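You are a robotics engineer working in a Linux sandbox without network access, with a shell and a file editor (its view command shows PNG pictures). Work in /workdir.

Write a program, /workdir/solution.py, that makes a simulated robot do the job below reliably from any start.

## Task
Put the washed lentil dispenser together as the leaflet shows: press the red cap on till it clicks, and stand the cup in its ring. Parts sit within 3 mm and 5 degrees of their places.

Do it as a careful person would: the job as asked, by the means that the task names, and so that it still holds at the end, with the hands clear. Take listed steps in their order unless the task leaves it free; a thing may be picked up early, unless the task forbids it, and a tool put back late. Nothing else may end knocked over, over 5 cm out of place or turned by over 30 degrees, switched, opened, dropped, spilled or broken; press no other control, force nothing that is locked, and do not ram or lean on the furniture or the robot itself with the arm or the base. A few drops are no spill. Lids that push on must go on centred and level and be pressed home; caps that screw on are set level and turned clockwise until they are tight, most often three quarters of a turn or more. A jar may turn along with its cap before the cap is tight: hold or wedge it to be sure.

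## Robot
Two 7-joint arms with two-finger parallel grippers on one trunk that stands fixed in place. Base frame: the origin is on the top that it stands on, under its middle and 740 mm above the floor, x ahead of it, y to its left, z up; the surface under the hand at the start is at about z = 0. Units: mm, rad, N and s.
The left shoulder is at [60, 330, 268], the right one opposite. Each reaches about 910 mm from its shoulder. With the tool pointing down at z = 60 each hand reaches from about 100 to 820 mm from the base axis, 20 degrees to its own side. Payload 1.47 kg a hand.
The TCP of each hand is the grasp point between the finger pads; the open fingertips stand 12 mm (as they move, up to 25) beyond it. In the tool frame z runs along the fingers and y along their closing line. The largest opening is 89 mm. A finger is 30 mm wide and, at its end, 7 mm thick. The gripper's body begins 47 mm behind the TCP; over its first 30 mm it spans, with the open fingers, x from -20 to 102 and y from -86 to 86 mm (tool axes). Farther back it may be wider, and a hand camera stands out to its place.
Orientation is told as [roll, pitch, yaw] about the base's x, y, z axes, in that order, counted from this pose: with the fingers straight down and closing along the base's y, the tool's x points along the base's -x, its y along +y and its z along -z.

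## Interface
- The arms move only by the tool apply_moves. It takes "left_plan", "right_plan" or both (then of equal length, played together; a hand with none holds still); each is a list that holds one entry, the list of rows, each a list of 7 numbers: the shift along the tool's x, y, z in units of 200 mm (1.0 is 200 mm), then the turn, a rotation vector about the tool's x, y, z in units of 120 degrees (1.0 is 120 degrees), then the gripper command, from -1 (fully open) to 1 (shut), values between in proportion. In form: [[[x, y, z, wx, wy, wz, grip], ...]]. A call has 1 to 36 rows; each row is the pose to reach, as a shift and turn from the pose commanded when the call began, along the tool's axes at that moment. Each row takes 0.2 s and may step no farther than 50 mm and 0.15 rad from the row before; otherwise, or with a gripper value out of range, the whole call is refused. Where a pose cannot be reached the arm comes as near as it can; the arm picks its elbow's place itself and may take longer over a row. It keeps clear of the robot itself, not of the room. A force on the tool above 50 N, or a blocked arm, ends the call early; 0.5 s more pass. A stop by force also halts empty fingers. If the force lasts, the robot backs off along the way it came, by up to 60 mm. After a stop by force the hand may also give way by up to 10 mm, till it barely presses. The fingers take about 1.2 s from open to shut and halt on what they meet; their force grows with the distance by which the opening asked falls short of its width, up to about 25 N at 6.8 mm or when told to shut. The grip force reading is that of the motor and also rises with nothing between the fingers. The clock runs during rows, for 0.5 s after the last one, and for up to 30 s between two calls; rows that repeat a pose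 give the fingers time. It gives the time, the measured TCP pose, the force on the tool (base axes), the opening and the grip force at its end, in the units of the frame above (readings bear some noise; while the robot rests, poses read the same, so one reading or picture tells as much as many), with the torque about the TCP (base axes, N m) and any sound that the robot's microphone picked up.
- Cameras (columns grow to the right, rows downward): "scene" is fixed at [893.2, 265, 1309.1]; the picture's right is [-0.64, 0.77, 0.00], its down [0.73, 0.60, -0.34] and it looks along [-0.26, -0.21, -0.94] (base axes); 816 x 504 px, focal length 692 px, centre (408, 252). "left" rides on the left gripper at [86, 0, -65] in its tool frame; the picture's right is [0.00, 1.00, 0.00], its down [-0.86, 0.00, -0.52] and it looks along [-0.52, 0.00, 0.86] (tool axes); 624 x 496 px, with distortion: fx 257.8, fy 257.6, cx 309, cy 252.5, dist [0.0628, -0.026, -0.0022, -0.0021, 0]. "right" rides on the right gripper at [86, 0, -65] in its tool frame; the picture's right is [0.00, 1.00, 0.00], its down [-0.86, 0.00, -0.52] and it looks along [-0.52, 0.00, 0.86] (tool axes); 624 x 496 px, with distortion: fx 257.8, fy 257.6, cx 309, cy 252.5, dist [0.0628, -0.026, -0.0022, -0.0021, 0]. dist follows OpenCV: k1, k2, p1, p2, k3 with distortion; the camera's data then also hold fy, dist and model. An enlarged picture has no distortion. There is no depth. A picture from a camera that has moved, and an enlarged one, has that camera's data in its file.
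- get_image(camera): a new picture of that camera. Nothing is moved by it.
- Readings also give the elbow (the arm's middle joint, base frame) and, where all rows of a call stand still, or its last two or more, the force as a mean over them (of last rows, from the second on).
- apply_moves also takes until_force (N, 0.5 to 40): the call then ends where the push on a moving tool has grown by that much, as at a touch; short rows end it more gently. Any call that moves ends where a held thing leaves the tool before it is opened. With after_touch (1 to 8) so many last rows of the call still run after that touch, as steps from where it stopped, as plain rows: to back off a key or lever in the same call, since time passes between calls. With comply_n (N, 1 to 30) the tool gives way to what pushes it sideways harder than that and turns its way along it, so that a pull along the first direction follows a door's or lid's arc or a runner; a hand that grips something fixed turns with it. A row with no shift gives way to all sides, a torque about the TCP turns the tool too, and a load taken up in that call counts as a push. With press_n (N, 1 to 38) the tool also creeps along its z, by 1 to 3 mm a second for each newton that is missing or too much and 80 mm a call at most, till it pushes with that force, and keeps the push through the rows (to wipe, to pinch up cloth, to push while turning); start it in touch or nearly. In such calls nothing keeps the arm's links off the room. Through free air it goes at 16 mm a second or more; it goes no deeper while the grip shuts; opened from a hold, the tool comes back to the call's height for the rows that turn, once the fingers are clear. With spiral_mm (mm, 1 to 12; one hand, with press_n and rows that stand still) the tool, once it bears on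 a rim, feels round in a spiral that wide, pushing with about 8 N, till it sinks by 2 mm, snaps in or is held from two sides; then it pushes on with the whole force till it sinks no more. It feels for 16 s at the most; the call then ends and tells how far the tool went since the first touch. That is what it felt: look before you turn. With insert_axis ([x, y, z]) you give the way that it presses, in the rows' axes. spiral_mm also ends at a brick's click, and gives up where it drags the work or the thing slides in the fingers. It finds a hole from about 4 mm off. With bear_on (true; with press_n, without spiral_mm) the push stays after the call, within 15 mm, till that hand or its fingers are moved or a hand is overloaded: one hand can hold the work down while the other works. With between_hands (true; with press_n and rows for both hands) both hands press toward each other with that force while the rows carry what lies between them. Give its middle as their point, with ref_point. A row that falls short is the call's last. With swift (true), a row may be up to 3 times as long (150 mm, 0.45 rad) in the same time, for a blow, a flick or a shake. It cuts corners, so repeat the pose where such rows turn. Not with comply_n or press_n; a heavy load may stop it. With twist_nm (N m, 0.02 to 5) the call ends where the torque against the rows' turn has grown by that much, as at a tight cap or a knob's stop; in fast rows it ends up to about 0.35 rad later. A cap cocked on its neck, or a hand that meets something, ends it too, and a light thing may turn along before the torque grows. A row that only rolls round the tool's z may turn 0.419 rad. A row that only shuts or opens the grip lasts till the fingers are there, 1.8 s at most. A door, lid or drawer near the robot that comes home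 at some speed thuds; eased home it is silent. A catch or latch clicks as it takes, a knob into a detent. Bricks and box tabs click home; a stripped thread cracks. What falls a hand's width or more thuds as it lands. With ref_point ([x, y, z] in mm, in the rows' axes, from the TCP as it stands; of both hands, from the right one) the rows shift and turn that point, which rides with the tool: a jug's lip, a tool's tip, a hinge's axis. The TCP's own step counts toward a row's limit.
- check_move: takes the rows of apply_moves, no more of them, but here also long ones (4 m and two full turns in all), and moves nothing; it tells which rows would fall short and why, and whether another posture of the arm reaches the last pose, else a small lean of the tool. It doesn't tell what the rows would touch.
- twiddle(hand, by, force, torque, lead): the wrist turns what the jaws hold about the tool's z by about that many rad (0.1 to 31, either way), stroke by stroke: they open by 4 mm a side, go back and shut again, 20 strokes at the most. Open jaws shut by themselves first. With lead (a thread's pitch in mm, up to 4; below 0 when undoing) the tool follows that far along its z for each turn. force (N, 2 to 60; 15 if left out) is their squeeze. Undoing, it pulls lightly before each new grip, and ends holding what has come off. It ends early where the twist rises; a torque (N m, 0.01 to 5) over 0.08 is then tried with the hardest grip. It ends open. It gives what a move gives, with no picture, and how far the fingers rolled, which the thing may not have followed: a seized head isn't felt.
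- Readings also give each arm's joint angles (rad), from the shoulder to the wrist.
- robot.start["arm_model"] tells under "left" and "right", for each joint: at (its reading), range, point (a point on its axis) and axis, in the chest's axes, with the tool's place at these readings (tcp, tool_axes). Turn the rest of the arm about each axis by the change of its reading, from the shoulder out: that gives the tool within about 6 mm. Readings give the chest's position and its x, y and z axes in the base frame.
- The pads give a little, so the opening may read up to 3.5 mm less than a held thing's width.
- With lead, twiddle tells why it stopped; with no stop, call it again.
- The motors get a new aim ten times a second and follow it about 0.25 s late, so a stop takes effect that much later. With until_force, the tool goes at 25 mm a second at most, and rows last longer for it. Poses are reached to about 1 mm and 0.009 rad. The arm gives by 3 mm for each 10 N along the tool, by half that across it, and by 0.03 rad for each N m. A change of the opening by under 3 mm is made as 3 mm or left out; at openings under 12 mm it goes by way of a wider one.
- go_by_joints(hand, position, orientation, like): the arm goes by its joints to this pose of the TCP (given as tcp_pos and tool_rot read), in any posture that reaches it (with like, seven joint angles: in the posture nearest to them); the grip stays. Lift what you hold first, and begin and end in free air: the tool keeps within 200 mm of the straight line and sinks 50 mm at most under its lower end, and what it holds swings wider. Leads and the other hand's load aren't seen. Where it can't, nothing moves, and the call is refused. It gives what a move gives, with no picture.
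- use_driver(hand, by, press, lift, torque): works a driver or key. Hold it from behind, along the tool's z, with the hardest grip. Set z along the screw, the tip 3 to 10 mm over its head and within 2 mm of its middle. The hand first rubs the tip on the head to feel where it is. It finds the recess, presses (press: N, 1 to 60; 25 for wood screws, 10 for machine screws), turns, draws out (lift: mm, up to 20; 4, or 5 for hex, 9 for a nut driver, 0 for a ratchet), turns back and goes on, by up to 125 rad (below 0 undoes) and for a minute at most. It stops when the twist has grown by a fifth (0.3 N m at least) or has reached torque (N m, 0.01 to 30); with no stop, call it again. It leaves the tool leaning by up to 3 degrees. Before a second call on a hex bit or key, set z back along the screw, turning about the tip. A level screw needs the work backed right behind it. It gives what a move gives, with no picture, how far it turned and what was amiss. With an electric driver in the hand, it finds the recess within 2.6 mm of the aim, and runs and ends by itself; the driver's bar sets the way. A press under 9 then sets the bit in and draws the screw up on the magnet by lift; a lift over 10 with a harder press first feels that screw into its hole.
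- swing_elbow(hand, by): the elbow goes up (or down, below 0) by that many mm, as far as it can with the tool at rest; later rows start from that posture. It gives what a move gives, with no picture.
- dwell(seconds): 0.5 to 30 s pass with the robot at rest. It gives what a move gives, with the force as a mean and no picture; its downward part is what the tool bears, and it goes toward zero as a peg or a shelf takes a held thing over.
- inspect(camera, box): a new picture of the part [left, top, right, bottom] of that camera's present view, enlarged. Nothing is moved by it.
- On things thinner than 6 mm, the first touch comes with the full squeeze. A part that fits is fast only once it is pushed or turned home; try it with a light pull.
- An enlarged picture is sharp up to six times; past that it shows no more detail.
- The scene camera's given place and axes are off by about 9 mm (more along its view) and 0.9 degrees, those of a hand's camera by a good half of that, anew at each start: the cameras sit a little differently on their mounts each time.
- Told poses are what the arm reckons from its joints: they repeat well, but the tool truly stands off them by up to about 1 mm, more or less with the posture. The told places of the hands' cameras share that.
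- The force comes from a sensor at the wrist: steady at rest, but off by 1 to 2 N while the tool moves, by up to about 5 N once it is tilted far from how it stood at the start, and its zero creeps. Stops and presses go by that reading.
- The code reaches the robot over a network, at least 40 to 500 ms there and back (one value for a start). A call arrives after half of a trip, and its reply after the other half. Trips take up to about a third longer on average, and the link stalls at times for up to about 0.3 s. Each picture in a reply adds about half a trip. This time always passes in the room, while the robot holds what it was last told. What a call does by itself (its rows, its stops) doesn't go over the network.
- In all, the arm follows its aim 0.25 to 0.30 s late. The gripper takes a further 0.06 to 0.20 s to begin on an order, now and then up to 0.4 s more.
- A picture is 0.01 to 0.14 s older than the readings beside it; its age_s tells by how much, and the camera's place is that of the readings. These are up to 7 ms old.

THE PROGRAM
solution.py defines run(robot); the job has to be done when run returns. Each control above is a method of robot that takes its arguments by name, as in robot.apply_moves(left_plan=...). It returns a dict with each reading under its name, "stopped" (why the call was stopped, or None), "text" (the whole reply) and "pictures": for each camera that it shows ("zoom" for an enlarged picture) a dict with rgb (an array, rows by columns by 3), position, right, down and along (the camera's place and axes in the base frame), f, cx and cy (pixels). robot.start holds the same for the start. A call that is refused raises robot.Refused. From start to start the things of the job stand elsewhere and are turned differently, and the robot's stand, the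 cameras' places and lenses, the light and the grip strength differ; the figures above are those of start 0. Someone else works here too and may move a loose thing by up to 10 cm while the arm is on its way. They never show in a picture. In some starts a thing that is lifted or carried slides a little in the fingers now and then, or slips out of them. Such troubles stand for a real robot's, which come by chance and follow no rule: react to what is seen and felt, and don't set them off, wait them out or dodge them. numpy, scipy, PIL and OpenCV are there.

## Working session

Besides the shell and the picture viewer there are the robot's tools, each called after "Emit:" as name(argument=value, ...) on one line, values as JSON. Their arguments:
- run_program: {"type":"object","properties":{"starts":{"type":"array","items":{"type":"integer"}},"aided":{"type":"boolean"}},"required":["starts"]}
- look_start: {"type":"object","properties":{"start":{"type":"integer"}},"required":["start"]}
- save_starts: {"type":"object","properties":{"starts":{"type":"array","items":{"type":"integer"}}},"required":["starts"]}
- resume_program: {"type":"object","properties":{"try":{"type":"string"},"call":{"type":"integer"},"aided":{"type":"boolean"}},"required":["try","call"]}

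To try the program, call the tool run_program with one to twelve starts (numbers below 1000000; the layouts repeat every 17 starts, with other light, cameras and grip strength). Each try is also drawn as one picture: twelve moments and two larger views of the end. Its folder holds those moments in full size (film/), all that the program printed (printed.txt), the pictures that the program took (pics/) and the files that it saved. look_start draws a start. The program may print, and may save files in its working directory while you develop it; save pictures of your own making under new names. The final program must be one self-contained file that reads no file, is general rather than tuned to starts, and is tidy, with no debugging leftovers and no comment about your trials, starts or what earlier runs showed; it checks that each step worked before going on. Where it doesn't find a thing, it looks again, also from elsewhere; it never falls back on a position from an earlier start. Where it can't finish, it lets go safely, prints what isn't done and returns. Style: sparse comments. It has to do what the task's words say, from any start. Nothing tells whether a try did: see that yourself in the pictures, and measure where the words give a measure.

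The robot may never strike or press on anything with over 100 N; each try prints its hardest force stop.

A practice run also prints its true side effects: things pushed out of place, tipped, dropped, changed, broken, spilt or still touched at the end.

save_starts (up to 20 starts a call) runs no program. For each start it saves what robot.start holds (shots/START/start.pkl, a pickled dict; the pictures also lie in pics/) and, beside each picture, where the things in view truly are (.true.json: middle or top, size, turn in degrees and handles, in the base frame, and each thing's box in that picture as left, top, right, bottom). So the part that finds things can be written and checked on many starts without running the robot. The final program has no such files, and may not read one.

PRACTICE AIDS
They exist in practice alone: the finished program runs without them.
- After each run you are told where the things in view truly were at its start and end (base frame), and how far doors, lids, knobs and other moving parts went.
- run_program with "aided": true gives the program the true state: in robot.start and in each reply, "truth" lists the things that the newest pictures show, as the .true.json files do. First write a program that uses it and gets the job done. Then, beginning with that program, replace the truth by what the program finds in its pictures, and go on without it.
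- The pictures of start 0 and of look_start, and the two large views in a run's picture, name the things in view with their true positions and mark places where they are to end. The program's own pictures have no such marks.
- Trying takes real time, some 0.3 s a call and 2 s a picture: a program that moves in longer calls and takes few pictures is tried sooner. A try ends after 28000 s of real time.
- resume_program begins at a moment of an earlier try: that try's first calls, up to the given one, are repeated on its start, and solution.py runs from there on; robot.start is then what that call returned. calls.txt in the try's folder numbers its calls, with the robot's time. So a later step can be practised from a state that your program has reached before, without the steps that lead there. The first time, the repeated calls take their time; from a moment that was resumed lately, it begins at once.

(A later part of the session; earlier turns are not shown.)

```bash
cd /workdir/dev; cat d_kin.py d_grips.py e_arm.py
```

```text
# ---------------------------------------------------------------- kinematics and free space

OPEN = 88.8


def fingertip(gap):
    """How far the fingertips stand beyond the TCP."""
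    return np.sqrt(55 ** 2 - (gap / 2 - 8.9) ** 2) - 30


def mirrored(balls):
    return np.array(balls + [(x, -y, z, r) for x, y, z, r in balls], float)


def finger_balls(gap):
    """The fingers as balls (x, y, z, radius) in the tool frame."""
    tip, half = fingertip(gap), gap / 2
    balls = [(x, half + 3.5, tip - back, 3.5) for x in np.linspace(-11.5, 11.5, 5) for back in (3.5, 10.5)]
    balls += [(x, half + 6.5, tip - back, 6.5) for x in (-8.5, 0, 8.5) for back in (21, 32)]
    return mirrored(balls + [(0, half + 15, tip - 46, 16)])


def hand_balls(gap):
    sides = [(0, gap / 2 + 25, fingertip(gap) - 63, 19), (0, 33, -69, 24), (0, 26, -97, 33), (0, 17, -128, 41),
             (0, 42, -162, 24)]
    middle = [(0, 0, -69, 24), (0, 0, -162, 45), (-40, 0, -102, 29), (86, 0, -65, 27), (62, 0, -103, 22),
              (0, 0, -205, 50), (0, 0, -255, 52)]
    return np.r_[finger_balls(gap), mirrored(sides), middle]


def jaw_balls(gap):
    """What the hand's camera sees of the hand."""
    balls = hand_balls(gap)
    return balls[(balls[:, 2] > -70) & (balls[:, 0] < 50)]


@cache
def spread_points(name):
    """Points all over the part, as far from each other as can be."""
    points = np.r_[SHAPES[name].corners, SHAPES[name].samples[:, :3]]
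    chosen, gaps = [], norm(points - SHAPES[name].centre)
    for _ in range(60):
        chosen.append(points[gaps.argmax()])
        gaps = np.minimum(gaps, norm(points - chosen[-1]))
    return np.array(chosen)


def load_balls(name, T):
    return carried(T, np.insert(spread_points(name), 3, 0, axis=1))


def carried(T, balls):
    points = apply(T, balls[..., :3])
    return np.concatenate([points, np.broadcast_to(balls[..., 3:], points.shape[:-1] + (1,))], axis=-1)


def ball_room(A, b):
    """Least distance between each set of balls in A and the balls b."""
    squares = (A[..., :3] ** 2).sum(-1)[..., None] + (b[:, :3] ** 2).sum(-1) - 2 * A[..., :3] @ b[:, :3].T
    return (np.sqrt(np.abs(squares)) - A[..., 3:] - b[:, 3]).min((-1, -2))


class Chain:
    """An arm's kinematics, for many postures at a time."""

    def __init__(self, model, chest):
        self.zero = np.array(model["at"], float)
        self.low, self.high = np.array(model["range"], float).T
        self.points = apply(chest, model["point"])
        self.axes = unit(model["axis"]) @ chest[:3, :3].T
        self.tool = chest @ pose(model["tcp"], rot(rotvec(np.array(model["tool_axes"]).T)))
        self.twists = np.zeros((7, 4, 4))
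        self.twists[:, :3, :3] = np.cross(np.eye(3), self.axes[:, None])
        self.twists[:, :3, 3] = np.cross(self.points, self.axes)
        self.shoulder = self.points[1]

    def forward(self, q):
        """The tool's pose, and each joint's point and axis."""
        T, points, axes = np.eye(4), [], []
        for k, K in enumerate(self.twists):
            d = (q[..., k] - self.zero[k])[..., None, None]
            T = T @ (np.eye(4) + np.sin(d) * K + (1 - np.cos(d)) * (K @ K))
            points.append(apply(T, self.points[k]))
            axes.append(T[..., :3, :3] @ self.axes[k])
        return T @ self.tool, np.stack(points, -2), np.stack(axes, -2)

    def follow(self, q, goal, rounds=2, damping=1.0):
        """Postures that reach the goals with the least joint motion, and what is left of the way."""
        for k in range(rounds + 1):
            T, points, axes = self.forward(q)
            R = goal[..., :3, :3] @ np.swapaxes(T[..., :3, :3], -1, -2)
            left = np.concatenate([goal[..., :3, 3] - T[..., :3, 3],
                                   200 * rotvec(R.reshape(-1, 3, 3)).reshape(R.shape[:-1])], -1)
            if k == rounds:
                return q, norm(left)
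            J = np.concatenate([np.cross(axes, T[..., None, :3, 3] - points), 200 * axes], -1)
            step = (J @ np.linalg.solve(np.swapaxes(J, -1, -2) @ J + damping * np.eye(6), left[..., None]))[..., 0]
            q = q + step / np.maximum(1, 2 * np.abs(step).max(-1, keepdims=True))

    def postures(self, goals, swivels=(0, -0.5, 0.5, -1.1, 1.1)):
        """For each goal, one posture for each way of holding the elbow."""
        way = goals[:, :3, 3] - 200 * goals[:, :3, 2] - self.shoulder
        up = np.sign(self.axes[0, 2])
        q = np.zeros((len(goals), len(swivels), 7)) + (0, 0.3, 0, 1.6, 0, 1.2, 0)
        q[..., 0] = up * np.arctan2(way[:, 1], way[:, 0])[:, None] - 0.7 * np.array(swivels)
        q[..., 2] = swivels
        R = np.swapaxes(self.forward(q)[0][..., :3, :3], -1, -2) @ goals[:, None, :3, :3]
        roll = np.arctan2(R[..., 1, 0] - R[..., 0, 1], R[..., 0, 0] + R[..., 1, 1])
        q[..., 6] = roll * np.sign(self.axes[6] @ self.tool[:3, 2])
        q = self.follow(q, goals[:, None], 10, 200.0)[0]
        return (q + np.pi) % (2 * np.pi) - np.pi

    def margin(self, q):
        return np.minimum(q - self.low, self.high - q).min(-1)

    def link_balls(self, q):
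        _, p, a = self.forward(q)
        shoulder, top, elbow, wrist = (p[..., k, :] for k in (1, 2, 3, 5))
        forearm = a[..., 4, :] * np.sign(((wrist - elbow) * a[..., 4, :]).sum(-1, keepdims=True))
        points = [shoulder + (top - shoulder) * share for share in (0.5, 0.8)] + [elbow]
        points += [wrist - forearm * back for back in (280, 210, 140, 70, 0)]
        radii = np.broadcast_to([[70], [70], [85], [65], [58], [58], [64], [74]], q.shape[:-1] + (8, 1))
        return np.concatenate([np.stack(points, -2), radii], -1)

    def shoulder_balls(self, q):
        """The upper arm's bulge beside the shoulder joint."""
        _, p, a = self.forward(q)
        upper, aside = unit(p[..., 2, :] - self.shoulder), 68 * a[..., 1, :]
        points = np.stack([self.shoulder + aside + upper * length for length in (0, 50, 100)], -2)
        return np.insert(points, 3, 58, axis=-1)

    def strain(self, q):
        """A cost for postures near joint limits, stretched out or with the elbow far to a side."""
        margin = self.margin(q)
        cost = 2 * np.clip(0.5 - margin, 0, None) + 2 * np.clip(0.9 - q[..., 3], 0, None)
        cost += np.clip(0.4 - np.abs(q[..., 5]), 0, None) + 0.2 * np.abs(q[..., 2])
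        return np.where(margin > 0.12, cost, np.inf)


# ---------------------------------------------------------------- grips

Grip = namedtuple("Grip", "T width opening cost blind")
BACK_OFF = at(z=-85)
CAMERA = (86, 0, -65)


def share_in_sight(name, T, width):
    eye = apply(T, CAMERA)
    points, _, visible = SHAPES[name].outline(eye)
    return (visible & ~behind(carried(T, jaw_balls(width)), points, eye)).mean()


def pinches(name, centre, closing, approach, width, reaches, leans, slides=(0,), play=18, cost=0.0):
    """Grips round one closing line: the deepest one for each lean and slide that clears the part itself."""
    found, opening = [], min(width + play, OPEN)
    balls = np.concatenate([hand_balls(width + 3)] + [hand_balls(opening) - (0, 0, back, 0) for back in (0, 12, 30)])
    for lean, slide, flip in product(leans, slides, (1, -1)):
        z = rot(closing * np.radians(lean)) @ approach
        x = np.cross(closing, z)
        for k, reach in enumerate(reaches):
            T = pose(centre + x * slide + z * (reach - fingertip(width)), np.array([flip * x, flip * closing, z]).T)
            if (SHAPES[name].distance(apply(T, balls[:, :3])) > balls[:, 3] + 0.8).all():
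                blind = share_in_sight(name, T, width) < 0.16
                found.append(Grip(T, width, opening, cost + 0.25 * k + abs(lean) / 60 + abs(slide) / 40 + 3 * blind, blind))
                break
    return found


def all_grips():
    def across(axis, degrees):
        return rot(axis * np.radians(degrees))

    leans, all_round = range(-30, 31, 10), range(-180, 180, 22)
    grips = {
        "tray": pinches("tray", (0, -50.2, 16), X, -Z, 31.5, (4.5, 2), (-10, 0, 10, 20, 30), (-7, 0)),
        "housing": pinches("housing", (0, 0, 68), X, -Z, 54, (12,), leans)
        + pinches("housing", (0, 0, 68), Y, -Z, 70, (12,), leans, cost=0.3),
        "wheel": pinches("wheel", (0, 0, 21), Y, -Z, 2.6, (9, 6), (0, -8, 8), play=14)
        + pinches("wheel", (0, 0, 19), Y, -Z, 2.6, (6, 3), (-90, -65, -45, 45, 65, 90), play=14, cost=1)
        + pinches("wheel", (0, 0, 0), X, -Z, 46, (7,), (0, 22, 45, 68), cost=2),
        "axle": [],
        "cap": pinches("cap", (-9, 0, 0), Y, -Z, 22, (2.3,), (0,), (8.5,), play=14, cost=0.6)
        + pinches("cap", (-10, 0, 0), Y, -Z, 22, (7,), (0, -10, -20), (8, 10), play=14)
        + pinches("cap", (-9, 0, 0), Y, -Z, 22, (5, 2), all_round, (-10, 0, 10), play=14, cost=2)
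        + pinches("cap", (-5, 0, 0), Y, -Z, 22, (2,), (40, 45, 50), play=14, cost=2.5)
        + pinches("cap", (-9, 0, 0), X, -Z, 18, (6,), (0,), play=14, cost=0.5),
        "hopper": pinches("hopper", (40.6, 0, 80), X, -Z, 2.7, (12, 8), range(-60, 61, 15))
        + pinches("hopper", (0, 40.6, 80), Y, -Z, 2.7, (12, 8), range(-60, 61, 15)),
        "sieve": pinches("sieve", (39.6, 0, 16), X, -Z, 8.8, (6, 3), leans, play=14)
        + pinches("sieve", (0, 39.6, 16), Y, -Z, 8.8, (6, 3), leans, play=14),
        "lid": [],
        "cup": pinches("cup", (0, -60, 39), X, -Z, 4.5, (9,), range(-30, 76, 15))
        + pinches("cup", (0, -68, 41), X, -Z, 4.5, (5,), range(15, 36, 5), cost=0.3)
        + pinches("cup", (0, -75, 39), X, -Z, 4.5, (14,), range(10, 21, 5), cost=0.3),
    }
    for closing, width in ((X, 54), (Y, 70)):
        grips["housing"] += pinches("housing", (0, 0, 47), closing, -Z, width, (8, 0, -8), all_round, cost=1.5)
    for roll in range(-30, 46, 15):
        R = across(X, roll)
        grips["axle"] += pinches("axle", (11, 0, 0), R @ Y, -R @ Z, 38, (8, 5), (0,), (-6,), cost=abs(roll) / 60)
        grips["axle"] += pinches("axle", (11, 0, 0), R @ Y, -R @ Z, 38, (5,), (-10, 10, 20, 30), (-7, -10), cost=0.3)
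        grips["axle"] += pinches("axle", (11, 0, 0), R @ Y, -R @ Z, 38, (6,), (60, 90, -45), cost=1.5)
        grips["lid"] += pinches("lid", (0, 0, 21), across(Z, roll) @ X, -Z, 24, (8, 5, 2), leans)
    for yaw in range(0, 180, 30):
        for height in (34, 14):
            grips["cup"] += pinches("cup", (0, 0, height), across(Z, yaw) @ X, -Z, 50, (8,), all_round, cost=0.8)
    return {name: wide + [grip._replace(opening=grip.width + 7, cost=grip.cost + 1) for grip in wide if grip.cost < 1]
            for name, wide in grips.items()}


class World:
    """Where things are believed to be."""

    def __init__(self):
        self.places = {"room": np.eye(4), "unseen": np.eye(4)}
        self.fitted = []

    def put(self, name, T):
        """Notes a thing's place; the fitted parts go with the stand."""
        for part in self.fitted if name == "stand" else ():
            self.places[part] = T @ inv(self.places[name]) @ self.places[part]
        self.places[name] = T

    def room(self, balls, skip=(), enough=50.0):
        """Least distance between each set of balls and the things, as far as it is less than enough."""
        flat = balls.reshape(-1, 4)
        room = np.minimum(flat[:, 2] - flat[:, 3], enough)
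        for name, T in self.places.items():
            if name not in skip:
                shape, local = SHAPES[name], apply(inv(T), flat[:, :3])
                close = norm(local - local.clip(shape.low, shape.high)) - flat[:, 3] < room
                room[close] = np.minimum(room[close], shape.distance(local[close]) - flat[close, 3])
        return room.reshape(balls.shape[:-1]).min(-1)

    def covers(self, T):
        """The things that may hide something at this place."""
        return {name: place for name, place in self.places.items()
                if name in ("stand", *SEATS) and norm((place - T)[:2, 3]) < 100 + SHAPES[name].radius}


# ---------------------------------------------------------------- arms

TRAVEL_ROOM = 22.0
JOINT_WEIGHTS = np.array([1.0, 1.0, 0.7, 0.7, 0.5, 0.5, 0.25])


def downward(azimuth, pitch=0.0, side=0.0):
    """The hand from above, its camera toward the azimuth and its fingers swung that way by the pitch."""
    return turn(Z, azimuth) @ turn(Y, -pitch) @ turn(X, 180 + side)


class Link:
    """Passes calls to the robot and keeps its latest readings."""

    def __init__(self, robot):
        self.robot, self.reading, self.last = robot, dict(robot.start), None
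        self.clicked = False

    def call(self, control, **arguments):
        try:
            reply = getattr(self.robot, control)(**arguments)
        except self.robot.Refused as refusal:
            raise Setback(f"{control} was refused: {refusal}")
        self.reading.update(reply)
        self.last = control
        self.clicked |= any(sound in reply["text"].partition("heard:")[2] for sound in ("snap", "click"))
        return reply


class Arm:
    def __init__(self, link, world, side):
        start = link.reading
        self.link, self.world, self.side, self.other = link, world, side, None
        chest = pose(start["chest position"], rot(rotvec(np.array(start["chest axes"]).T)))
        self.chain = Chain(start["arm_model"][side], chest)
        self.lens = {key: value for key, value in start["pictures"][side].items() if key != "rgb"}
        self.size = np.array(start["pictures"][side]["rgb"].shape[1::-1])
        self.mount = inv(self.T) @ camera_pose(self.lens)
        self.correction = np.eye(4)
        self.opening = OPEN
        self.held, self.hold, self.pinch, self.clarity = None, None, None, 0.0
        self.way_out, self.rest = [], np.zeros(3)
        self.outward = np.sign(self.chain.shoulder[1])
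        homes = self.chain.postures((pose(self.chain.shoulder + (290, 10 * self.outward, 130)) @ downward(0))[None])[0]
        self.home = homes[self.strain(homes).argmin()]
        self.parked = self.balls(self.home)

    def read(self, name):
        return np.array(self.link.reading[f"{self.side}_{name}"], float)

    @property
    def T(self):
        return pose(self.read("tcp_pos"), Rotation.from_euler("xyz", self.read("tool_rot")).as_matrix()) @ DOWN

    @property
    def q(self):
        return self.read("joint angles")

    @property
    def gap(self):
        return float(self.read("finger_gap"))

    @property
    def force(self):
        return self.read("wrist_force")

    @property
    def grip_now(self):
        return self.pinch._replace(T=inv(self.hold))

    def hand(self):
        balls = hand_balls(self.gap)
        return balls if self.held is None else np.r_[balls, load_balls(self.held, self.hold)]

    def balls(self, q=None):
        q = self.q if q is None else q
        base = [(*self.chain.shoulder[:2], z, 80) for z in (70, 170, 270)]
        return np.r_[carried(self.chain.forward(q)[0], self.hand()), self.chain.link_balls(q), base]

    def room(self, q):
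        """Least distance of the arm, hand and load from everything else, for each posture."""
        hand = carried(self.chain.forward(q)[0], self.hand())
        whole = np.concatenate([hand, self.chain.link_balls(q)], -2)
        return np.min([self.world.room(whole), ball_room(whole, self.other.balls()),
                       ball_room(hand, self.balls()[-3:])], axis=0)

    def strain(self, q):
        """A cost for awkward postures and for those in which the shoulder brushes the leaflet."""
        others = set(SHAPES) - {"leaflet" if "leaflet" in self.world.places else "unseen"}
        return self.chain.strain(q) + 0.16 * (10 - self.world.room(self.chain.shoulder_balls(q), others, 10))

    def route(self, goal):
        """Postures that lead to the goal through free space, found on a lazily checked roadmap."""
        ends = np.array([self.q, goal])
        tools, slack = self.chain.forward(ends)[0], np.minimum(self.room(ends) - 2, TRAVEL_ROOM)
        raised = [self.chain.follow(ends, at(z=rise) @ tools, 6, 200.0)[0] for rise in (50, 110, 190)]
        known = np.concatenate([ends, *raised])
        spread = RNG.dirichlet(np.full(8, 0.3), 150) @ known + RNG.normal(0, 0.3, (150, 7)) - 0.2 * np.eye(7)[1]
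        nodes = np.r_[known[2:], spread]
        nodes = np.r_[ends, nodes[(self.chain.margin(nodes) > 0.1) & (self.room(nodes) > TRAVEL_ROOM + 5)]]
        lengths = norm((nodes[:, None] - nodes) * JOINT_WEIGHTS) + 0.2
        checked = set()
        while len(checked) < 500:
            before = dijkstra(lengths, indices=1, return_predecessors=True)[1]
            if before[0] < 0:
                break
            path = [0]
            while path[-1] != 1:
                path.append(before[path[-1]])
            for a, b in zip(path, path[1:]):
                if (a, b) not in checked:
                    checked |= {(a, b), (b, a)}
                    qs = np.linspace(nodes[a], nodes[b], 2 + int(lengths[a, b] / 0.03))
                    needed = (slack + 60 * norm((qs[:, None] - ends) * JOINT_WEIGHTS)).min(1)
                    if (self.room(qs) < np.minimum(needed, TRAVEL_ROOM)).any():
                        lengths[a, b] = lengths[b, a] = 0
                        break
            else:
                return nodes[path]
        raise NoWay(f"no free way for the {self.side} arm")

    def travel(self, goal):
        route = self.route(goal)
        for a, b in zip(route, route[1:]):
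            legs = int(np.ceil((np.abs(b - a) / (0.7, 0.7, 0.9, 0.9, 1.2, 1.2, 2.8)).max()))
            for q in np.linspace(a, b, legs + 1)[1:]:
                T = self.chain.forward(q)[0] @ DOWN
                angles = Rotation.from_matrix(T[:3, :3]).as_euler("xyz")
                try:
                    stopped = self.link.call("go_by_joints", hand=self.side, position=T[:3, 3].tolist(),
                                             orientation=angles.tolist(), like=q.tolist())["stopped"]
                except Setback:
                    stopped = self.play(self.chain.forward(np.linspace(self.q, q, 37)[1:])[0])
                if stopped:
                    raise Setback(f"the {self.side} arm was stopped: {stopped}")

    def visit(self, tools):
        """Goes to the first of these tool poses that is easy to reach."""
        tools = np.array(tools)
        q, miss = self.chain.follow(self.chain.postures(tools), tools[:, None])
        room = self.room(q)
        cost = 0.3 * np.arange(len(tools))[:, None] + 0.3 * norm((q - self.q) * JOINT_WEIGHTS) + self.strain(q)
        cost = np.where((miss < 1) & (room > TRAVEL_ROOM), cost + 20 / room.clip(1, 60), np.inf).ravel()
        if cost.min() == np.inf:
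            raise NoWay(f"the {self.side} arm cannot get there")
        self.travel(q.reshape(-1, 7)[cost.argmin()])

    def park(self):
        if np.abs(self.q - self.home).max() > 0.2:
            self.travel(self.home)

    def azimuth(self, point):
        return heading(point - self.chain.shoulder)

    def aimed(self, orientation, point, distance):
        """The tool pose of that orientation from which the camera sees the point clear of the fingers."""
        return pose(point) @ orientation @ pose(-apply(self.mount, distance * unit((0, -0.2, 1))))

    def look(self, points):
        """An enlarged picture that holds these points."""
        if self.link.last not in ("dwell", "inspect"):
            self.link.call("dwell", seconds=0.5)
        local = apply(inv(self.T @ self.mount @ self.correction), points)
        flat = np.clip(local[:, :2] / np.maximum(local[:, 2:], 1), -1.3, 1.3)
        squares = (flat ** 2).sum(1, keepdims=True)
        k1, k2 = self.lens.get("dist", (0, 0))[:2]
        pixels = self.lens["f"] * flat * (1 + k1 * squares + k2 * squares ** 2) + (self.lens["cx"], self.lens["cy"])
        low, high = np.clip(pixels.min(0), 0, self.size), np.clip(pixels.max(0), 0, self.size)
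        half = np.clip(((high - low) / self.size).max(), 1 / 7, 0.95) * self.size / 2
        middle = np.clip((low + high) / 2, half, self.size - half)
        reply = self.link.call("inspect", camera=self.side, box=[*map(float, middle - half), *map(float, middle + half)])
        return View(reply["pictures"]["zoom"], self.correction, carried(self.T, jaw_balls(self.gap)))

    def assess(self, paths, hands, skip):
        """A cost and the postures for each path of straight tool moves; the cost is infinite where it can't be done."""
        costs, postures = np.full(len(paths), np.inf), np.zeros((*paths.shape[:2], 7))
        live = np.flatnonzero((paths[:, :, 2, 2] < -0.25).all(1)
                              & (norm(apply(paths, -150 * Z) - self.chain.shoulder) < 790).all(1))
        if not len(live):
            return costs, postures
        dense = np.concatenate(np.linspace(paths[live, :-1], paths[live, 1:], 6), axis=1)
        room = self.world.room(carried(dense, hands[live, None]), [*skip, "unseen"], 10).min(1)
        live, room = live[room > 0.6], room[room > 0.6]
        if not len(live):
            return costs, postures
        q, track, cost = self.chain.postures(paths[live, 0]), [], 0
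        for k in range(paths.shape[1]):
            q, miss = self.chain.follow(q, paths[live, k, None], 4)
            links = self.chain.link_balls(q)
            free = np.minimum(self.world.room(links, ["unseen"]), ball_room(links, self.other.parked))
            swing = np.abs(q - track[-1]).max(-1) if track else 0 * miss
            possible = (miss < 0.3) & (free > 10) & (swing < 0.9)
            cost = np.maximum(cost, np.where(possible, self.strain(q) + 10 / free.clip(1, 50), np.inf))
            track.append(q)
        costs[live] = cost.min(1) + 1.5 / room.clip(1, 10) + 1.5 * (1 + paths[live, 0, 2, 2])
        postures[live] = np.stack(track, 2)[np.arange(len(live)), cost.argmin(1)]
        return costs, postures

    def rows(self, poses):
        grip = 1 - 2 * self.opening / OPEN
        local = inv(self.T) @ np.array(poses)
        turns = rotvec(local[:, :3, :3]) / np.radians(120)
        return [np.c_[local[:, :3, 3] / 200, turns, np.full(len(local), grip)].tolist()]

    def play(self, poses, **options):
        return self.link.call("apply_moves", **{f"{self.side}_plan": self.rows(poses)}, **options)["stopped"]

    def nudge(self, shifts):
        """Rows that count from the pose last commanded, so that a push is kept."""
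        self.play([pose(shift) @ self.T for shift in shifts])

    def move(self, goal, step=30.0, **options):
        """A straight move; tells why it stopped, if it did."""
        while True:
            poses = between(self.T, goal, step)
            stopped = self.play(poses[:36], **options)
            if stopped or len(poses) <= 36:
                return stopped

    def glide(self, goal, step=30.0, **options):
        stopped = self.move(goal, step, **options)
        if stopped or not near(self.T, goal, 5, 2):
            raise Setback(f"the {self.side} hand fell short: {stopped}")

    def settle(self, goal):
        for _ in range(3):
            if not near(self.T, goal, 3, 2):
                self.glide(goal, 5, until_force=7)
            elif not near(self.T, goal, 0.3, 0.2):
                self.glide(goal)

    def relax(self):
        """Gives way until the hand bears no more than it did in free air."""
        for _ in range(3):
            if norm(self.force - self.rest) > 2.2:
                self.nudge([0.35 * (self.force - self.rest)] * 2)

    def grip(self, opening):
        if opening != self.opening:
            self.opening = opening
            self.play([self.T])

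    def rise(self):
        """Goes straight up until there is room to travel."""
        for _ in range(4):
            goal = at(z=35) @ self.T
            if self.room(self.q[None])[0] > TRAVEL_ROOM or self.chain.follow(self.q, goal, 4)[1] > 1:
                return
            self.move(goal)
```

```bash
cd /workdir/dev; cat c_view.py c_vision.py; cat fake.py t_plan.py lg
```

```text
# ---------------------------------------------------------------- pictures

def camera_pose(picture):
    axes = np.array([picture["right"], picture["down"], picture["along"]], float).T
    return pose(picture["position"], rot(rotvec(axes)))


def behind(balls, points, eye):
    """Which of the points the balls hide from the eye."""
    to_balls = balls[:, :3] - eye
    edge = np.sqrt(np.maximum(norm(to_balls) ** 2 - (balls[:, 3] + 1.2) ** 2, 0))
    return ((unit(points - eye) @ to_balls.T > edge) & (norm(points - eye)[..., None] > edge)).any(-1)


class View:
    """A pinhole picture and the place of its camera."""

    def __init__(self, picture, correction, hand):
        self.told = camera_pose(picture)
        self.T = self.told @ correction
        self.f, self.middle = picture["f"], np.array([picture["cx"], picture["cy"]])
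        self.rgb = np.asarray(picture["rgb"], np.float32)[..., :3] / 255
        self.smooth = cv2.GaussianBlur(np.sqrt(self.rgb), (0, 0), 0.8)
        self.size = np.array(self.rgb.shape[1::-1])
        self.hand = hand

    @property
    def eye(self):
        return self.T[:3, 3]

    def project(self, points):
        local = (points - self.eye) @ self.T[:3, :3]
        return self.f * local[..., :2] / np.maximum(local[..., 2:], 1) + self.middle

    def scale(self, points):
        """Pixels per mm."""
        return self.f / np.maximum((points - self.eye) @ self.T[:3, 2], 1)

    def on_level(self, pixels, z):
        rays = np.insert((pixels - self.middle) / self.f, 2, 1, axis=-1) @ self.T[:3, :3].T
        return self.eye + rays * (z - self.eye[2]) / np.minimum(rays[..., 2:], -1e-3)

    def shows(self, points):
        pixels = self.project(points)
        inside = ((pixels > 2) & (pixels < self.size - 3)).all(-1)
        return inside & ~behind(self.hand, points, self.eye)

    def edges(self, points, along, reach):
        """The three clearest edges across each point: offsets in mm, weights, and the way an offset is measured."""
        pixels, scale = self.project(points), self.scale(points)
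        tangent = self.project(points + 0.1 * along) - pixels
        usable = norm(tangent) > 0.02 * scale
        tangent = unit(tangent)
        normal = tangent[:, ::-1] * (1, -1)
        stride = max(0.6, np.median(scale) * reach / 40)
        count = int(reach * np.median(scale) / stride) + 3
        steps = stride * np.arange(-count, count + 1)
        profile = 0
        for slide in np.linspace(-1, 1, 5) * np.clip(np.median(scale), 1.5, 5):
            spots = np.float32(pixels[:, None] + normal[:, None] * steps[:, None] + tangent[:, None] * slide)
            profile = profile + cv2.remap(self.smooth, spots, None, cv2.INTER_LINEAR, borderMode=cv2.BORDER_REPLICATE)
        slope = norm(profile[:, 2:] - profile[:, :-2]) / 10
        before, here, after = slope[:, :-2], slope[:, 1:-1], slope[:, 2:]
        peaks = np.where((here > before) & (here >= after), here, 0)
        offsets = steps[2:-2] + 0.5 * stride * (before - after) / np.minimum(before - 2 * here + after, -1e-9)
        peaks = np.clip(peaks - 1.5 * np.percentile(slope, 30, axis=1, keepdims=True) - 0.001, 0, None)
        weights = peaks / (peaks + 0.006) * usable[:, None]
        best = np.argsort(-weights / (1 + (steps[2:-2] / steps[-1]) ** 2), axis=1)[:, :3]
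        lean = (normal * (pixels - self.middle)).sum(1) / self.f
        return (np.take_along_axis(offsets, best, 1) / scale[:, None], np.take_along_axis(weights, best, 1),
                np.c_[normal, -lean] @ self.T[:3, :3].T)

    def edge_maps(self, point, radius, step):
        """Edge strength round a point for each of eight directions, spread by the search step."""
        scale = self.scale(point)
        shrink = min(1.0, 3 / (step * scale))
        middle, half = self.project(point), 1.2 * radius * scale
        low = np.clip(middle - half, 0, self.size - 12).astype(int)
        high = np.clip(middle + half, low + 12, self.size).astype(int)
        crop = self.smooth[low[1]:high[1], low[0]:high[0]]
        crop = cv2.resize(crop, None, fx=shrink, fy=shrink, interpolation=cv2.INTER_AREA)
        gx, gy = (cv2.Sobel(crop, -1, k, 1 - k) / 8 for k in (1, 0))
        xx, yy, xy = (cv2.blur((a * b).sum(-1), (3, 3)) for a, b in ((gx, gx), (gy, gy), (gx, gy)))
        strength, direction = np.sqrt(np.hypot(xx - yy, 2 * xy)), np.arctan2(2 * xy, xx - yy) / 2
        strength = strength / (strength + 0.012)
        maps = []
        for k in range(8):
            fitting = np.float32(strength * np.cos(direction - k * np.pi / 8) ** 16)
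            fitting = np.clip(fitting - 0.7 * cv2.GaussianBlur(fitting, (0, 0), 5), 0, None)
            maps.append(cv2.GaussianBlur(cv2.dilate(fitting, np.ones((3, 3))), (0, 0), 0.4 * step * scale * shrink))
        return np.array(maps), low, shrink

    def paint(self, colour):
        """How much each pixel looks like the colour; the table's wood sets the shade and the colour cast."""
        logs = np.log(cv2.GaussianBlur(self.rgb, (0, 0), 1.2) + 0.02)
        tones = np.stack([logs[..., 0] - logs[..., 1], logs[..., 2] - logs[..., 1], logs[..., 1]])
        wood = (np.abs(tones[0] - tones[1] - 0.65) < 0.3) & (tones[2] > np.median(tones[2]) - 0.3)
        cast = np.median(tones[:, wood if wood.mean() > 0.05 else ~wood], axis=1) - (0.22, -0.44, 0)
        red, blue, light = tones - np.clip(cast, (-0.08, -0.08, -3), 0.08)[:, None, None]
        plain = ramp(np.abs(red), 0.3, 0.2) * ramp(np.abs(blue + 0.08), 0.27, 0.17)
        if colour == "clear":
            teal = np.float32(-0.85 * red - 0.52 * blue - 0.04)
            ground = np.where((light > -0.8) & (np.abs(teal) < 0.12), teal, 0)
            coarse = cv2.resize(ground, None, fx=0.125, fy=0.125, interpolation=cv2.INTER_AREA)
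            teal = teal - cv2.resize(median_filter(coarse, 21), tuple(self.size))
            return ramp(teal, 0.015, 0.05) * ramp(teal, 0.22, 0.15) * ramp(light, -0.8, -0.5)
        if colour == "white":
            ground = cv2.morphologyEx(np.float32(light), cv2.MORPH_OPEN, np.ones((15, 15)))
            return plain * np.maximum(ramp(light, 0.05, 0.3), ramp(light - ground, 0.15, 0.4) * ramp(light, -0.4, -0.1))
        return {
            "green": ramp(red, -0.12, -0.25) * ramp(blue, 0.15, 0.05),
            "blue": ramp(blue, 0.1, 0.25) * ramp(red, 0, -0.1),
            "orange": ramp(red, 0.35, 0.48) * ramp(blue + 0.5 * red, -0.05, -0.2),
            "red": ramp(red, 0.45, 0.65) * ramp(blue + 0.5 * red, -0.05, 0.1),
            "black": plain * ramp(light, -0.6, -0.95),
            "grey": ramp(red - blue, 0.25, 0.15) * ramp(red, -0.25, -0.15) * ramp(light, -0.8, -0.5),
        }[colour]


def ramp(value, low, high):
    return np.clip((value - low) / (high - low), 0, 1)


def lookup(image, pixels):
    columns, rows = np.moveaxis(np.clip(pixels + 0.5, 0, np.array(image.shape[::-1]) - 1).astype(int), -1, 0)
    return image[rows, columns]


# ---------------------------------------------------------------- finding things

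Match = namedtuple("Match", "T quality seen information")


def best(matches):
    return max(matches, key=lambda match: match.quality)


def edge_rows(name, T, views, covers, reach):
    """Edges near the model's visible ones, and how a small move of the model shifts it across them."""
    rows, shape = [], SHAPES[name]
    for view in views:
        points, along, visible = shape.outline(apply(inv(T), view.eye))
        points, along = apply(T, points), along @ T[:3, :3].T
        visible &= view.shows(points)
        for other, place in covers.items():
            if other != name:
                visible &= ~SHAPES[other].hides(apply(inv(place), points), apply(inv(place), view.eye), 0.3)
        if visible.sum() > 5:
            points = points[visible]
            offsets, weights, across = view.edges(points, along[visible], reach)
            rows.append((offsets, weights, np.c_[across, np.cross(points - T[:3, 3], across)], 1 / view.scale(points)))
    return [np.concatenate(column) for column in zip(*rows)]


def fit(name, guess, views, covers, mm=3.0, degrees=4.0, axes=np.eye(3)):
    """The pose near the guess at which the model's edges lie best on those in the views."""
    spread = np.r_[np.ones(3) * mm, np.radians(np.ones(3) * degrees)]
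    frame = np.kron(np.eye(2), axes)
    prior = frame @ np.diag(spread ** -2) @ frame.T
    wide = np.clip(1.5 * spread[:3].max() + spread[3:].max() * SHAPES[name].radius, 2.5, 25)
    T = guess
    for reach, starts in ((wide, 30), (max(2.5, wide / 3), 12), (2.0, 1)):
        rows = edge_rows(name, T, views, covers, reach)
        if not rows:
            return Match(guess, 0.0, 0, prior)
        offsets, weights, J, pixel = rows
        home, trust = difference(T, guess), np.minimum(1, 0.5 / pixel)
        steps = (RNG.normal(size=(starts, 6)) * spread * 0.7 * reach / wide) @ frame.T
        steps[0] = 0
        for width in np.geomspace(reach / 4, max(0.3, reach / 12), 8):
            misses = offsets - (steps @ J.T)[..., None]
            likely = weights * np.exp(-0.5 * (misses / np.maximum(width, 0.7 * pixel)[:, None]) ** 2)
            shares = likely / (likely.sum(-1, keepdims=True) + 0.15) * weights * trust[:, None]
            information = (J.T * shares.sum(-1)[:, None]) @ J
            pull = (shares * misses).sum(-1) @ J + (home - steps) @ prior
            steps = steps + np.linalg.solve(information + prior, pull[..., None])[..., 0]
        support = likely.max(-1) @ trust
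        k = np.argmax(0.3 * support - 0.5 * (((steps - home) @ prior) * (steps - home)).sum(1))
        T = nudged(T, steps[k])
    return Match(T, support[k] / trust.sum(), len(J) / len(SHAPES[name].samples), information[k])


def sweep(name, poses, spot, span, views, count=5):
    """The best few of these poses, each tried at all places round the spot."""
    shape = SHAPES[name]
    step = np.clip(shape.radius / 20, 1.2, 7)
    grid = np.arange(-span, span + step / 2, step)
    shifts = np.array([(x, y, 0) for x, y in product(grid, grid) if np.hypot(x, y) <= span])
    poses = at(*spot[:2]) @ poses
    middle = apply(poses, shape.centre).mean(0)
    scores = np.zeros((len(poses), len(shifts)), np.float32)
    for view in views:
        maps, corner, shrink = view.edge_maps(middle, shape.radius + span, step)
        points, along, visible = shape.outline(apply(inv(poses), view.eye), len(shape.samples) // 130 + 1)
        points, along = apply(poses, points), along @ np.swapaxes(poses[:, :3, :3], 1, 2)
        pixels = view.project(points)
        tangent = view.project(points + 0.1 * along) - pixels
        bins = np.round(np.arctan2(tangent[..., 0], -tangent[..., 1]) * 8 / np.pi).astype(int) % 8
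        moves = np.round((view.project(middle + shifts) - view.project(middle)) * shrink).astype(int)
        rim = np.abs(moves).max() + 1
        maps = np.pad(maps, ((0, 0), (2 * rim, 2 * rim), (2 * rim, 2 * rim)))
        _, height, width = maps.shape
        cells = np.clip((pixels - corner + 0.5) * shrink + 2 * rim, rim, (width - rim, height - rim)).astype(int)
        index = (bins * height + cells[..., 1]) * width + cells[..., 0]
        for k in range(len(poses)):
            scores[k] += maps.ravel()[index[k, visible[k], None] + moves @ (1, width)].mean(0)
    found = []
    for k in np.argsort(-scores.max(1))[:60]:
        T = pose(shifts[scores[k].argmax()]) @ poses[k]
        if len(found) < count and not any(near(T, other, 3 * step, 14) for other in found):
            found.append(T)
    return found


def resting_poses(name, upset=False):
    """Poses round the origin in which the thing can lie, level or tipped on a board's edge."""
    shape, kind = SHAPES[name], KINDS[name]
    attitudes = kind.upset if upset else kind.usual
    yaw_step = np.clip(350 / shape.radius, 2, 12)
    poses = []
    for attitude in attitudes:
        yaws = np.arange(0, 360 if upset else kind.yaws, yaw_step)
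        for tip in [np.eye(4)] + [turn(rot(Z * k * np.pi / 2) @ X, kind.tip) for k in range(4 if kind.tip else 0)]:
            T = tip @ attitude @ pose(-shape.centre)
            T = at(z=5 * (name in SEATS) - apply(T, shape.corners)[:, 2].min()) @ T
            poses += [turn(Z, yaw) @ T for yaw in yaws]
    return np.array(poses)


def colour_spots(name, views, places, count=3):
    """Free places on the table where the wide views show a patch of the thing's colour and size."""
    kind = KINDS[name]
    spots = np.stack(np.meshgrid(np.arange(60, 900, 4.0), np.arange(-800, 800, 4.0), [kind.height]), -1)[:, :, 0]
    total, seen = np.zeros((2, *spots.shape[:2]), np.float32)
    vivid = kind.colour in ("red", "orange", "blue")
    others = {other: place for other, place in places.items() if other in KINDS and other != name
              and "board" not in other + name and (not vivid or other == "leaflet" or KINDS[other].colour == kind.colour)}
    for view in views:
        shown = view.shows(spots)
        for other, place in others.items():
            outline = cv2.convexHull(np.int32(view.project(apply(place, SHAPES[other].corners)).clip(-5000, 5000)))
            shown &= lookup(cv2.fillConvexPoly(np.zeros(view.size[::-1]), outline, 1), view.project(spots)) == 0
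        total += lookup(view.paint(kind.colour), view.project(spots)) * shown
        seen += shown
    patch, size = np.where(seen > 0, total / np.maximum(seen, 1), 1), kind.patch / 8
    ground = cv2.morphologyEx(cv2.dilate(patch, np.ones((3, 3))), cv2.MORPH_OPEN, np.ones((int(size) * 2 + 21,) * 2))
    patch = (patch - ground).clip(0) * (seen > 0) * (spots[..., 0] < 780)
    patch = cv2.GaussianBlur(patch, (0, 0), 0.6 * size) - 0.9 * cv2.GaussianBlur(patch, (0, 0), 1.6 * size)
    found = []
    while len(found) < count and patch.max() > 0.02:
        found.append(spots.reshape(-1, 3)[patch.argmax()])
        patch[norm(spots - found[-1]) < 0.8 * kind.patch + 15] = 0
    return found


def best_match(name, spot, views, covers, upset=False):
    """The best pose of the thing round the spot, whichever way it is turned."""
    loose = name in SEATS
    slack = (max(4, SHAPES[name].radius / 15), 6) if loose else ((8, 8, 3), (0.3, 0.3, 2))
    matches = []
    for T in sweep(name, resting_poses(name, upset), spot, KINDS[name].span, views):
        match = fit(name, T, views, covers, *slack)
        sunk = loose and apply(match.T, SHAPES[name].corners)[:, 2].min() < -4.5
        matches.append(match._replace(quality=match.quality * (1 - 0.15 * upset - 0.3 * sunk)))
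    return best(matches)


def mount_correction(views, matches):
    """The camera's offset from its told place, such that all views put the thing in one place on the table."""
    posture_noise = np.diag([0.1] * 3 + [2e-6] * 3)
    roots = [np.linalg.cholesky(inv(inv(m.information + 1e-3 * np.eye(6)) + posture_noise)).T for m in matches]
    seen = [inv(view.T) @ match.T for view, match in zip(views, matches)]

    def misses(x):
        correction, T = nudged(LEVEL, x[:6]), nudged(matches[0].T, x[6:])
        rows = [root @ difference(view.told @ correction @ S, T) for view, S, root in zip(views, seen, roots)]
        return np.concatenate(rows + [x[:6] / (4, 4, 8, 0.01, 0.01, 0.01), T[2, [0, 1, 3]] / (0.003, 0.003, 1.5)])

    x = least_squares(misses, np.zeros(12), x_scale=[1, 1, 1, 0.003, 0.003, 0.003] * 2).x
    return nudged(LEVEL, x[:6]), nudged(matches[0].T, x[6:])
import pickle,json,numpy as np,sys
sys.path.insert(0,'/workdir')
import solution as S
from solution import *
np.set_printoptions(suppress=True,precision=2,linewidth=170)
def truth_of(st):
    th={}
    for c in('scene','left','right'):
        for t in json.load(open(f'/workdir/shots/{st}/pics/000_{c}.true.json'))['things']: th[t['name']]=t
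    return th
class Fake:
    class Refused(Exception): pass
    def __init__(s,st):
        s.start=pickle.load(open(f'/workdir/shots/{st}/start.pkl','rb'));s.start['truth']=list(truth_of(st).values())
        s.r=dict(s.start);chest=pose(s.r['chest position'],np.array(s.r['chest axes']).T)
        s.c={n:Chain(s.r['arm_model'][n],chest) for n in('left','right')};s.calls=0
    def set(s,n,q):
        T=s.c[n].forward(np.array(q))[0]@DOWN
        s.r[n+'_joint angles']=list(q);s.r[n+'_tcp_pos']=T[:3,3];s.r[n+'_tool_rot']=Rotation.from_matrix(T[:3,:3]).as_euler('xyz')
    def go_by_joints(s,hand,position,orientation,like): s.calls+=1;s.set(hand,like);return s.r
    def dwell(s,seconds): return s.r
    def inspect(s,camera,box): return {**s.r,'pictures':{'zoom':s.start['pictures'][camera]}}
if __name__=='__main__':
    import os;os.chdir('/tmp')
    for st in map(int,sys.argv[1:]): f=Fake(st);S.run(f);print('calls',f.calls)
from fake import *
import time
NAMES={'stand':'dispenser stand','tray':'drip tray','housing':'wheel housing','wheel':'paddle wheel','axle':'knob axle','cap':'axle cap','hopper':'lentil hopper','sieve':'stone sieve','lid':'hopper lid','cup':'portion cup','leaflet':'dispenser leaflet','left board':'wheel board','right board':'hopper board','basket':'clothes basket'}
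def true_pose(n,truth):
    t=truth[NAMES[n]];yaw=t['yaw']+{'wheel':90,'cap':-90}.get(n,0)
    c=np.array(t['centre']);
    if 'board' in n: c[2]=4.5
    return pose(c)@turn(Z,yaw)@pose(-SHAPES[n].centre)
def setup(st):
    f=Fake(st);link=Link(f);w=World();arms=[Arm(link,w,s) for s in('right','left')];arms[0].other,arms[1].other=arms[::-1]
    tr=truth_of(st)
    for n in NAMES:
        if NAMES[n] in tr: w.places[n]=true_pose(n,tr)
    for n in('wheel','axle','cap'): w.places[n+' rest']=w.places[n]
    return f,w,arms,tr
if __name__=='__main__':
  t=time.time();G=all_grips();print({n:len(g) for n,g in G.items()},time.time()-t)
  for st in map(int,sys.argv[1:]):
    f,w,arms,tr=setup(st);out=[];t=time.time()
    for n in SEATS:
        seat=w.places[SEATS[n].mate]@SEATS[n].T;best=[]
        for arm in arms:
            takes=ways_to_take(arm,n,[w.places[n]],G[n]) if n in w.places else []
            gs=list({id(x.grip):x.grip for x in takes}.values())
            fits=ways_to_fit(arm,n,seat,gs)
            if n=='cap':
                b=ways_to_push(arm.other,w.places['axle']@at(22));fits=[x._replace(cost=with_backing(x,b)[0]) for x in fits]
            best+=[(a.cost+b.cost,arm.side[0],angle(-a.tools[0][:3,2],Z),angle(-b.tools[0][:3,2],Z)) for a in takes for b in fits if a.grip is b.grip]
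        out.append('%s %.1f%s %d/%d'%(n[:3],*min(best)) if best and min(best)[0]<99 else n.upper()+' NONE')
        w.places[n]=seat;w.fitted.append(n)
    print(st,'yaw',tr['dispenser stand']['yaw'],' | '.join(out),'%.0fs'%(time.time()-t))
#!/bin/bash
# lg RUN FROM TO [pattern]
awk -v a=$2 -v b=$3 '$1+0>=a && $1+0<=b' /workdir/runs/$1/log.txt | grep -E "${4:-.}" | grep -v '^[0-9]* match' | cut -c1-${W:-150}
```

```bash
cd /workdir/dev; cat x_log.py; cat build.py ed.py; ls /workdir/runs | tail -12; ls /workdir/shots | head -50 | tr '\n' ' '
```

```text
# ======== development logging
import pickle, time, traceback, os, sys
np.set_printoptions(suppress=True,precision=1,linewidth=170)
NAMES={'stand':'dispenser stand','tray':'drip tray','housing':'wheel housing','wheel':'paddle wheel','axle':'knob axle','cap':'axle cap','hopper':'lentil hopper','sieve':'stone sieve','lid':'hopper lid','cup':'portion cup','leaflet':'dispenser leaflet','left board':'wheel board','right board':'hopper board','basket':'clothes basket'}
_L=dict(n=0,pic=0,truth={},clock=0,t0=time.process_time(),job=None)
_f=open('log.txt','w');_sees=open('sees.pkl','wb');_matches=open('matches.pkl','wb')
def log(*a): _print('%d'%_L['n'],*a,file=_f,flush=True)
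_print=print
def say(*a): log('PRINT',*a);_print(_L['n'],len(_L['job'].fitted),*[str(x)[:90] for x in a])
def _v(v): return ','.join('%g'%(round(float(x),1)+0) for x in v)
def _d(A,B):
    d=difference(A,B);return '%s|%s'%(_v(d[:3]),_v(np.degrees(d[3:])))
_call=Link.call
def call(self,control,**k):
    try: r=_call(self,control,**k)
    except Setback as e: log('REFUSED',e);raise
    _L['n']+=1;_L['clock']=r.get('clock',_L['clock'])
    for t in r.get('truth',[]) or []: _L['truth'][t['name']]=t
    if control=='apply_moves':
        o={a:b for a,b in k.items() if 'plan' not in a}
        for s in('left','right'):
            if s+'_plan' in k and (o or r['stopped'] or not np.any(np.abs(np.array(k[s+'_plan'][0])[:,:6])>1e-6)) and len(k)-len(o)==1:
                log('  move',s,len(k[s+'_plan'][0]),o,'->',_v(r[s+'_tcp_pos']),'F',_v(r[s+'_wrist_force']),'gap',r[s+'_finger_gap'],r['stopped'] or '')
    if 'heard' in r['text']: log('  HEARD',r['text'].partition('heard')[2][:60].replace('\n',' '))
    if r['stopped'] and 'as much as was asked' not in r['stopped']: log('  STOP',control,r['stopped'])
    return r
Link.call=call
_look=Arm.look
def look(self,points):
    v=_look(self,points);v.n=_L['n'];v.pic=self.link.reading['pictures']['zoom'];return v
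Arm.look=look
def _truth(n,T):
    t=_L['truth'].get(NAMES[n])
    if not t or T is None: return ''
    return 'err %s y %.1f/%d t %.1f/%d'%(_v(apply(T,SHAPES[n].centre)-t['centre']),heading(T[:3,0]),t['yaw'],angle(T[:3,2],Z),t['tilt'])
def _overlay(v,n,T,tag):
    if not hasattr(v,'im'): v.im=np.ascontiguousarray((v.rgb[...,::-1]*255).astype(np.uint8))
    P,D,ok=SHAPES[n].outline(apply(inv(T),v.eye));P=apply(T,P)
    for u in v.project(P[ok&v.shows(P)]): cv2.circle(v.im,tuple(int(q) for q in u*8),8,(255,0,255) if tag else (0,255,255),-1,cv2.LINE_AA,3)
    cv2.imwrite('o%04d.jpg'%v.n,v.im,[cv2.IMWRITE_JPEG_QUALITY,85])
_fit=fit
def fit(name,guess,views,covers,*a):
    m=_fit(name,guess,views,covers,*a)
    if sys._getframe(1).f_code.co_name=='match' and len(a)>2 and a[0][0]==5: _L['slides']=_L.get('slides',[])+['%.2f'%m.quality]
    elif sys._getframe(1).f_code.co_name=='match':
        j=_L['job'];held=any(x.held==name for x in j.arms)
        log('see',name,'held' if held else '','q %.2f seen %.2f'%(m.quality,m.seen),'d',_d(guess,m.T),_truth(name,m.T))
        _overlay(views[-1],name,m.T,held);v=views[-1]
        pickle.dump(dict(n=v.n,name=name,T=m.T,q=m.quality,held=held,covers=covers,told=v.told,cam=v.T,f=v.f,mid=v.middle,hand=v.hand,truth=_L['truth'].get(NAMES[name]),fitted=list(j.fitted)),_sees);_sees.flush()
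    return m
_bm=best_match
def best_match(name,spot,views,covers,upset=False):
    m=_bm(name,spot,views,covers,upset)
    pickle.dump(dict(n=[v.n for v in views],name=name,spot=spot,upset=upset,T=m.T,q=m.quality,covers=covers,cams=[(v.T,v.f,v.middle,v.hand) for v in views],truth=_L['truth'].get(NAMES[name])),_matches);_matches.flush()
    log('match',name,spot,'upset' if upset else '',len(views),'q %.2f seen %.2f'%(m.quality,m.seen),_truth(name,m.T));return m
def _wrap(cls,name,show):
    f=getattr(cls,name)
    def g(self,*a,**k):
        try: r=f(self,*a,**k)
        except Setback as e: log(name,'SETBACK',e);raise
        show(self,r,*a);return r
    setattr(cls,name,g)
def _way(w): return w and '%s cost %.1f grip %s z %s lean %.0f'%(w.arm.side,w.cost,w.grip.T[:3,3],w.grip.T[:3,2],angle(w.tools[1][:3,2],-Z))
_wrap(Eyes,'calibrate',lambda s,r,arm:log('calibrated',arm.side,_d(np.eye(4),arm.correction),_truth('stand',s.places['stand'])))
_wrap(Job,'plan',lambda s,r,name:log('PLAN',name,_way(r[0]),'DOWN',r[1] and r[1].part[:3,3]))
def _held(s,r,arm,*a):
    if _L.get('slides'): log('slides',*_L.pop('slides'),'->',_truth(arm.held,arm.T@arm.hold))
_wrap(Eyes,'see_held',_held)
def _save(s,r,*a):
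    j=_L['job'];pickle.dump(dict(places=dict(j.places),fitted=list(j.fitted),cor=[x.correction for x in j.arms],open=[x.opening for x in j.arms],held=[(x.held,x.hold,x.held and tuple(x.pinch)) for x in j.arms]),open('state%04d.pkl'%_L['n'],'wb'));log('STATE',j.fitted,a)
_wrap(Eyes,'survey',_save);_wrap(Job,'confirm',lambda s,r,arm,n:_save(s,r,n))
_init=Job.__init__
def init(self,robot):
    if robot.start['clock']>1:
        robot.start['pictures']={s:robot.get_image(camera=s)['pictures'][s] for s in('left','right')}
    _init(self,robot);_L['job']=self
    if os.path.exists('/workdir/dev/resume.pkl') and robot.start['clock']>1:
        d=pickle.load(open('/workdir/dev/resume.pkl','rb'));self.places.update(d['places']);self.fitted+=d['fitted']
        for x,c,o,h in zip(self.arms,d['cor'],d['open'],d['held']): x.correction,x.opening=c,o;x.held,x.hold,x.pinch=h[0],h[1],h[0] and Grip(*h[2])
        self.eyes.survey=lambda:None
Job.__init__=init
_run=run
def run(robot):
    globals()['print']=say
    try: _run(robot)
    except Exception: log(traceback.format_exc());_print(traceback.format_exc().strip().split('\n')[-1][-200:])
    log('END');_print('calls',_L['n'],'clock',_L['clock'],'cpu %.0f'%(time.process_time()-_L['t0']))
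import sys,os
D='/workdir/dev/'
mods=['a_geom','b_models','c_view','c_vision','d_kin','d_grips','e_arm','f_plan','g_eyes','g_job']+sys.argv[1:]
open('/workdir/solution.py','w').write(''.join(open(D+m+'.py').read() for m in mods if os.path.exists(D+m+'.py')))
def sub(f,a,b,n=1):
    f='/workdir/dev/'+f;s=open(f).read();assert a in s,(f,a);open(f,'w').write(s.replace(a,b) if n==0 else s.replace(a,b,n))
def block(f,start,end,new):
    "replace from start up to (not including) end"
    f='/workdir/dev/'+f;s=open(f).read();i=s.index(start);j=s.index(end,i+1) if end else len(s);open(f,'w').write(s[:i]+new+s[j:])
032_start10
033_start10
034_start10
035_start18
035_start19
035_start20
036_start17
036_start21
036_start22
036_start23
036_start24
036_start27
0 1 10 11 12 13 14 15 16 2 3 4 5 6 7 8 9 
```

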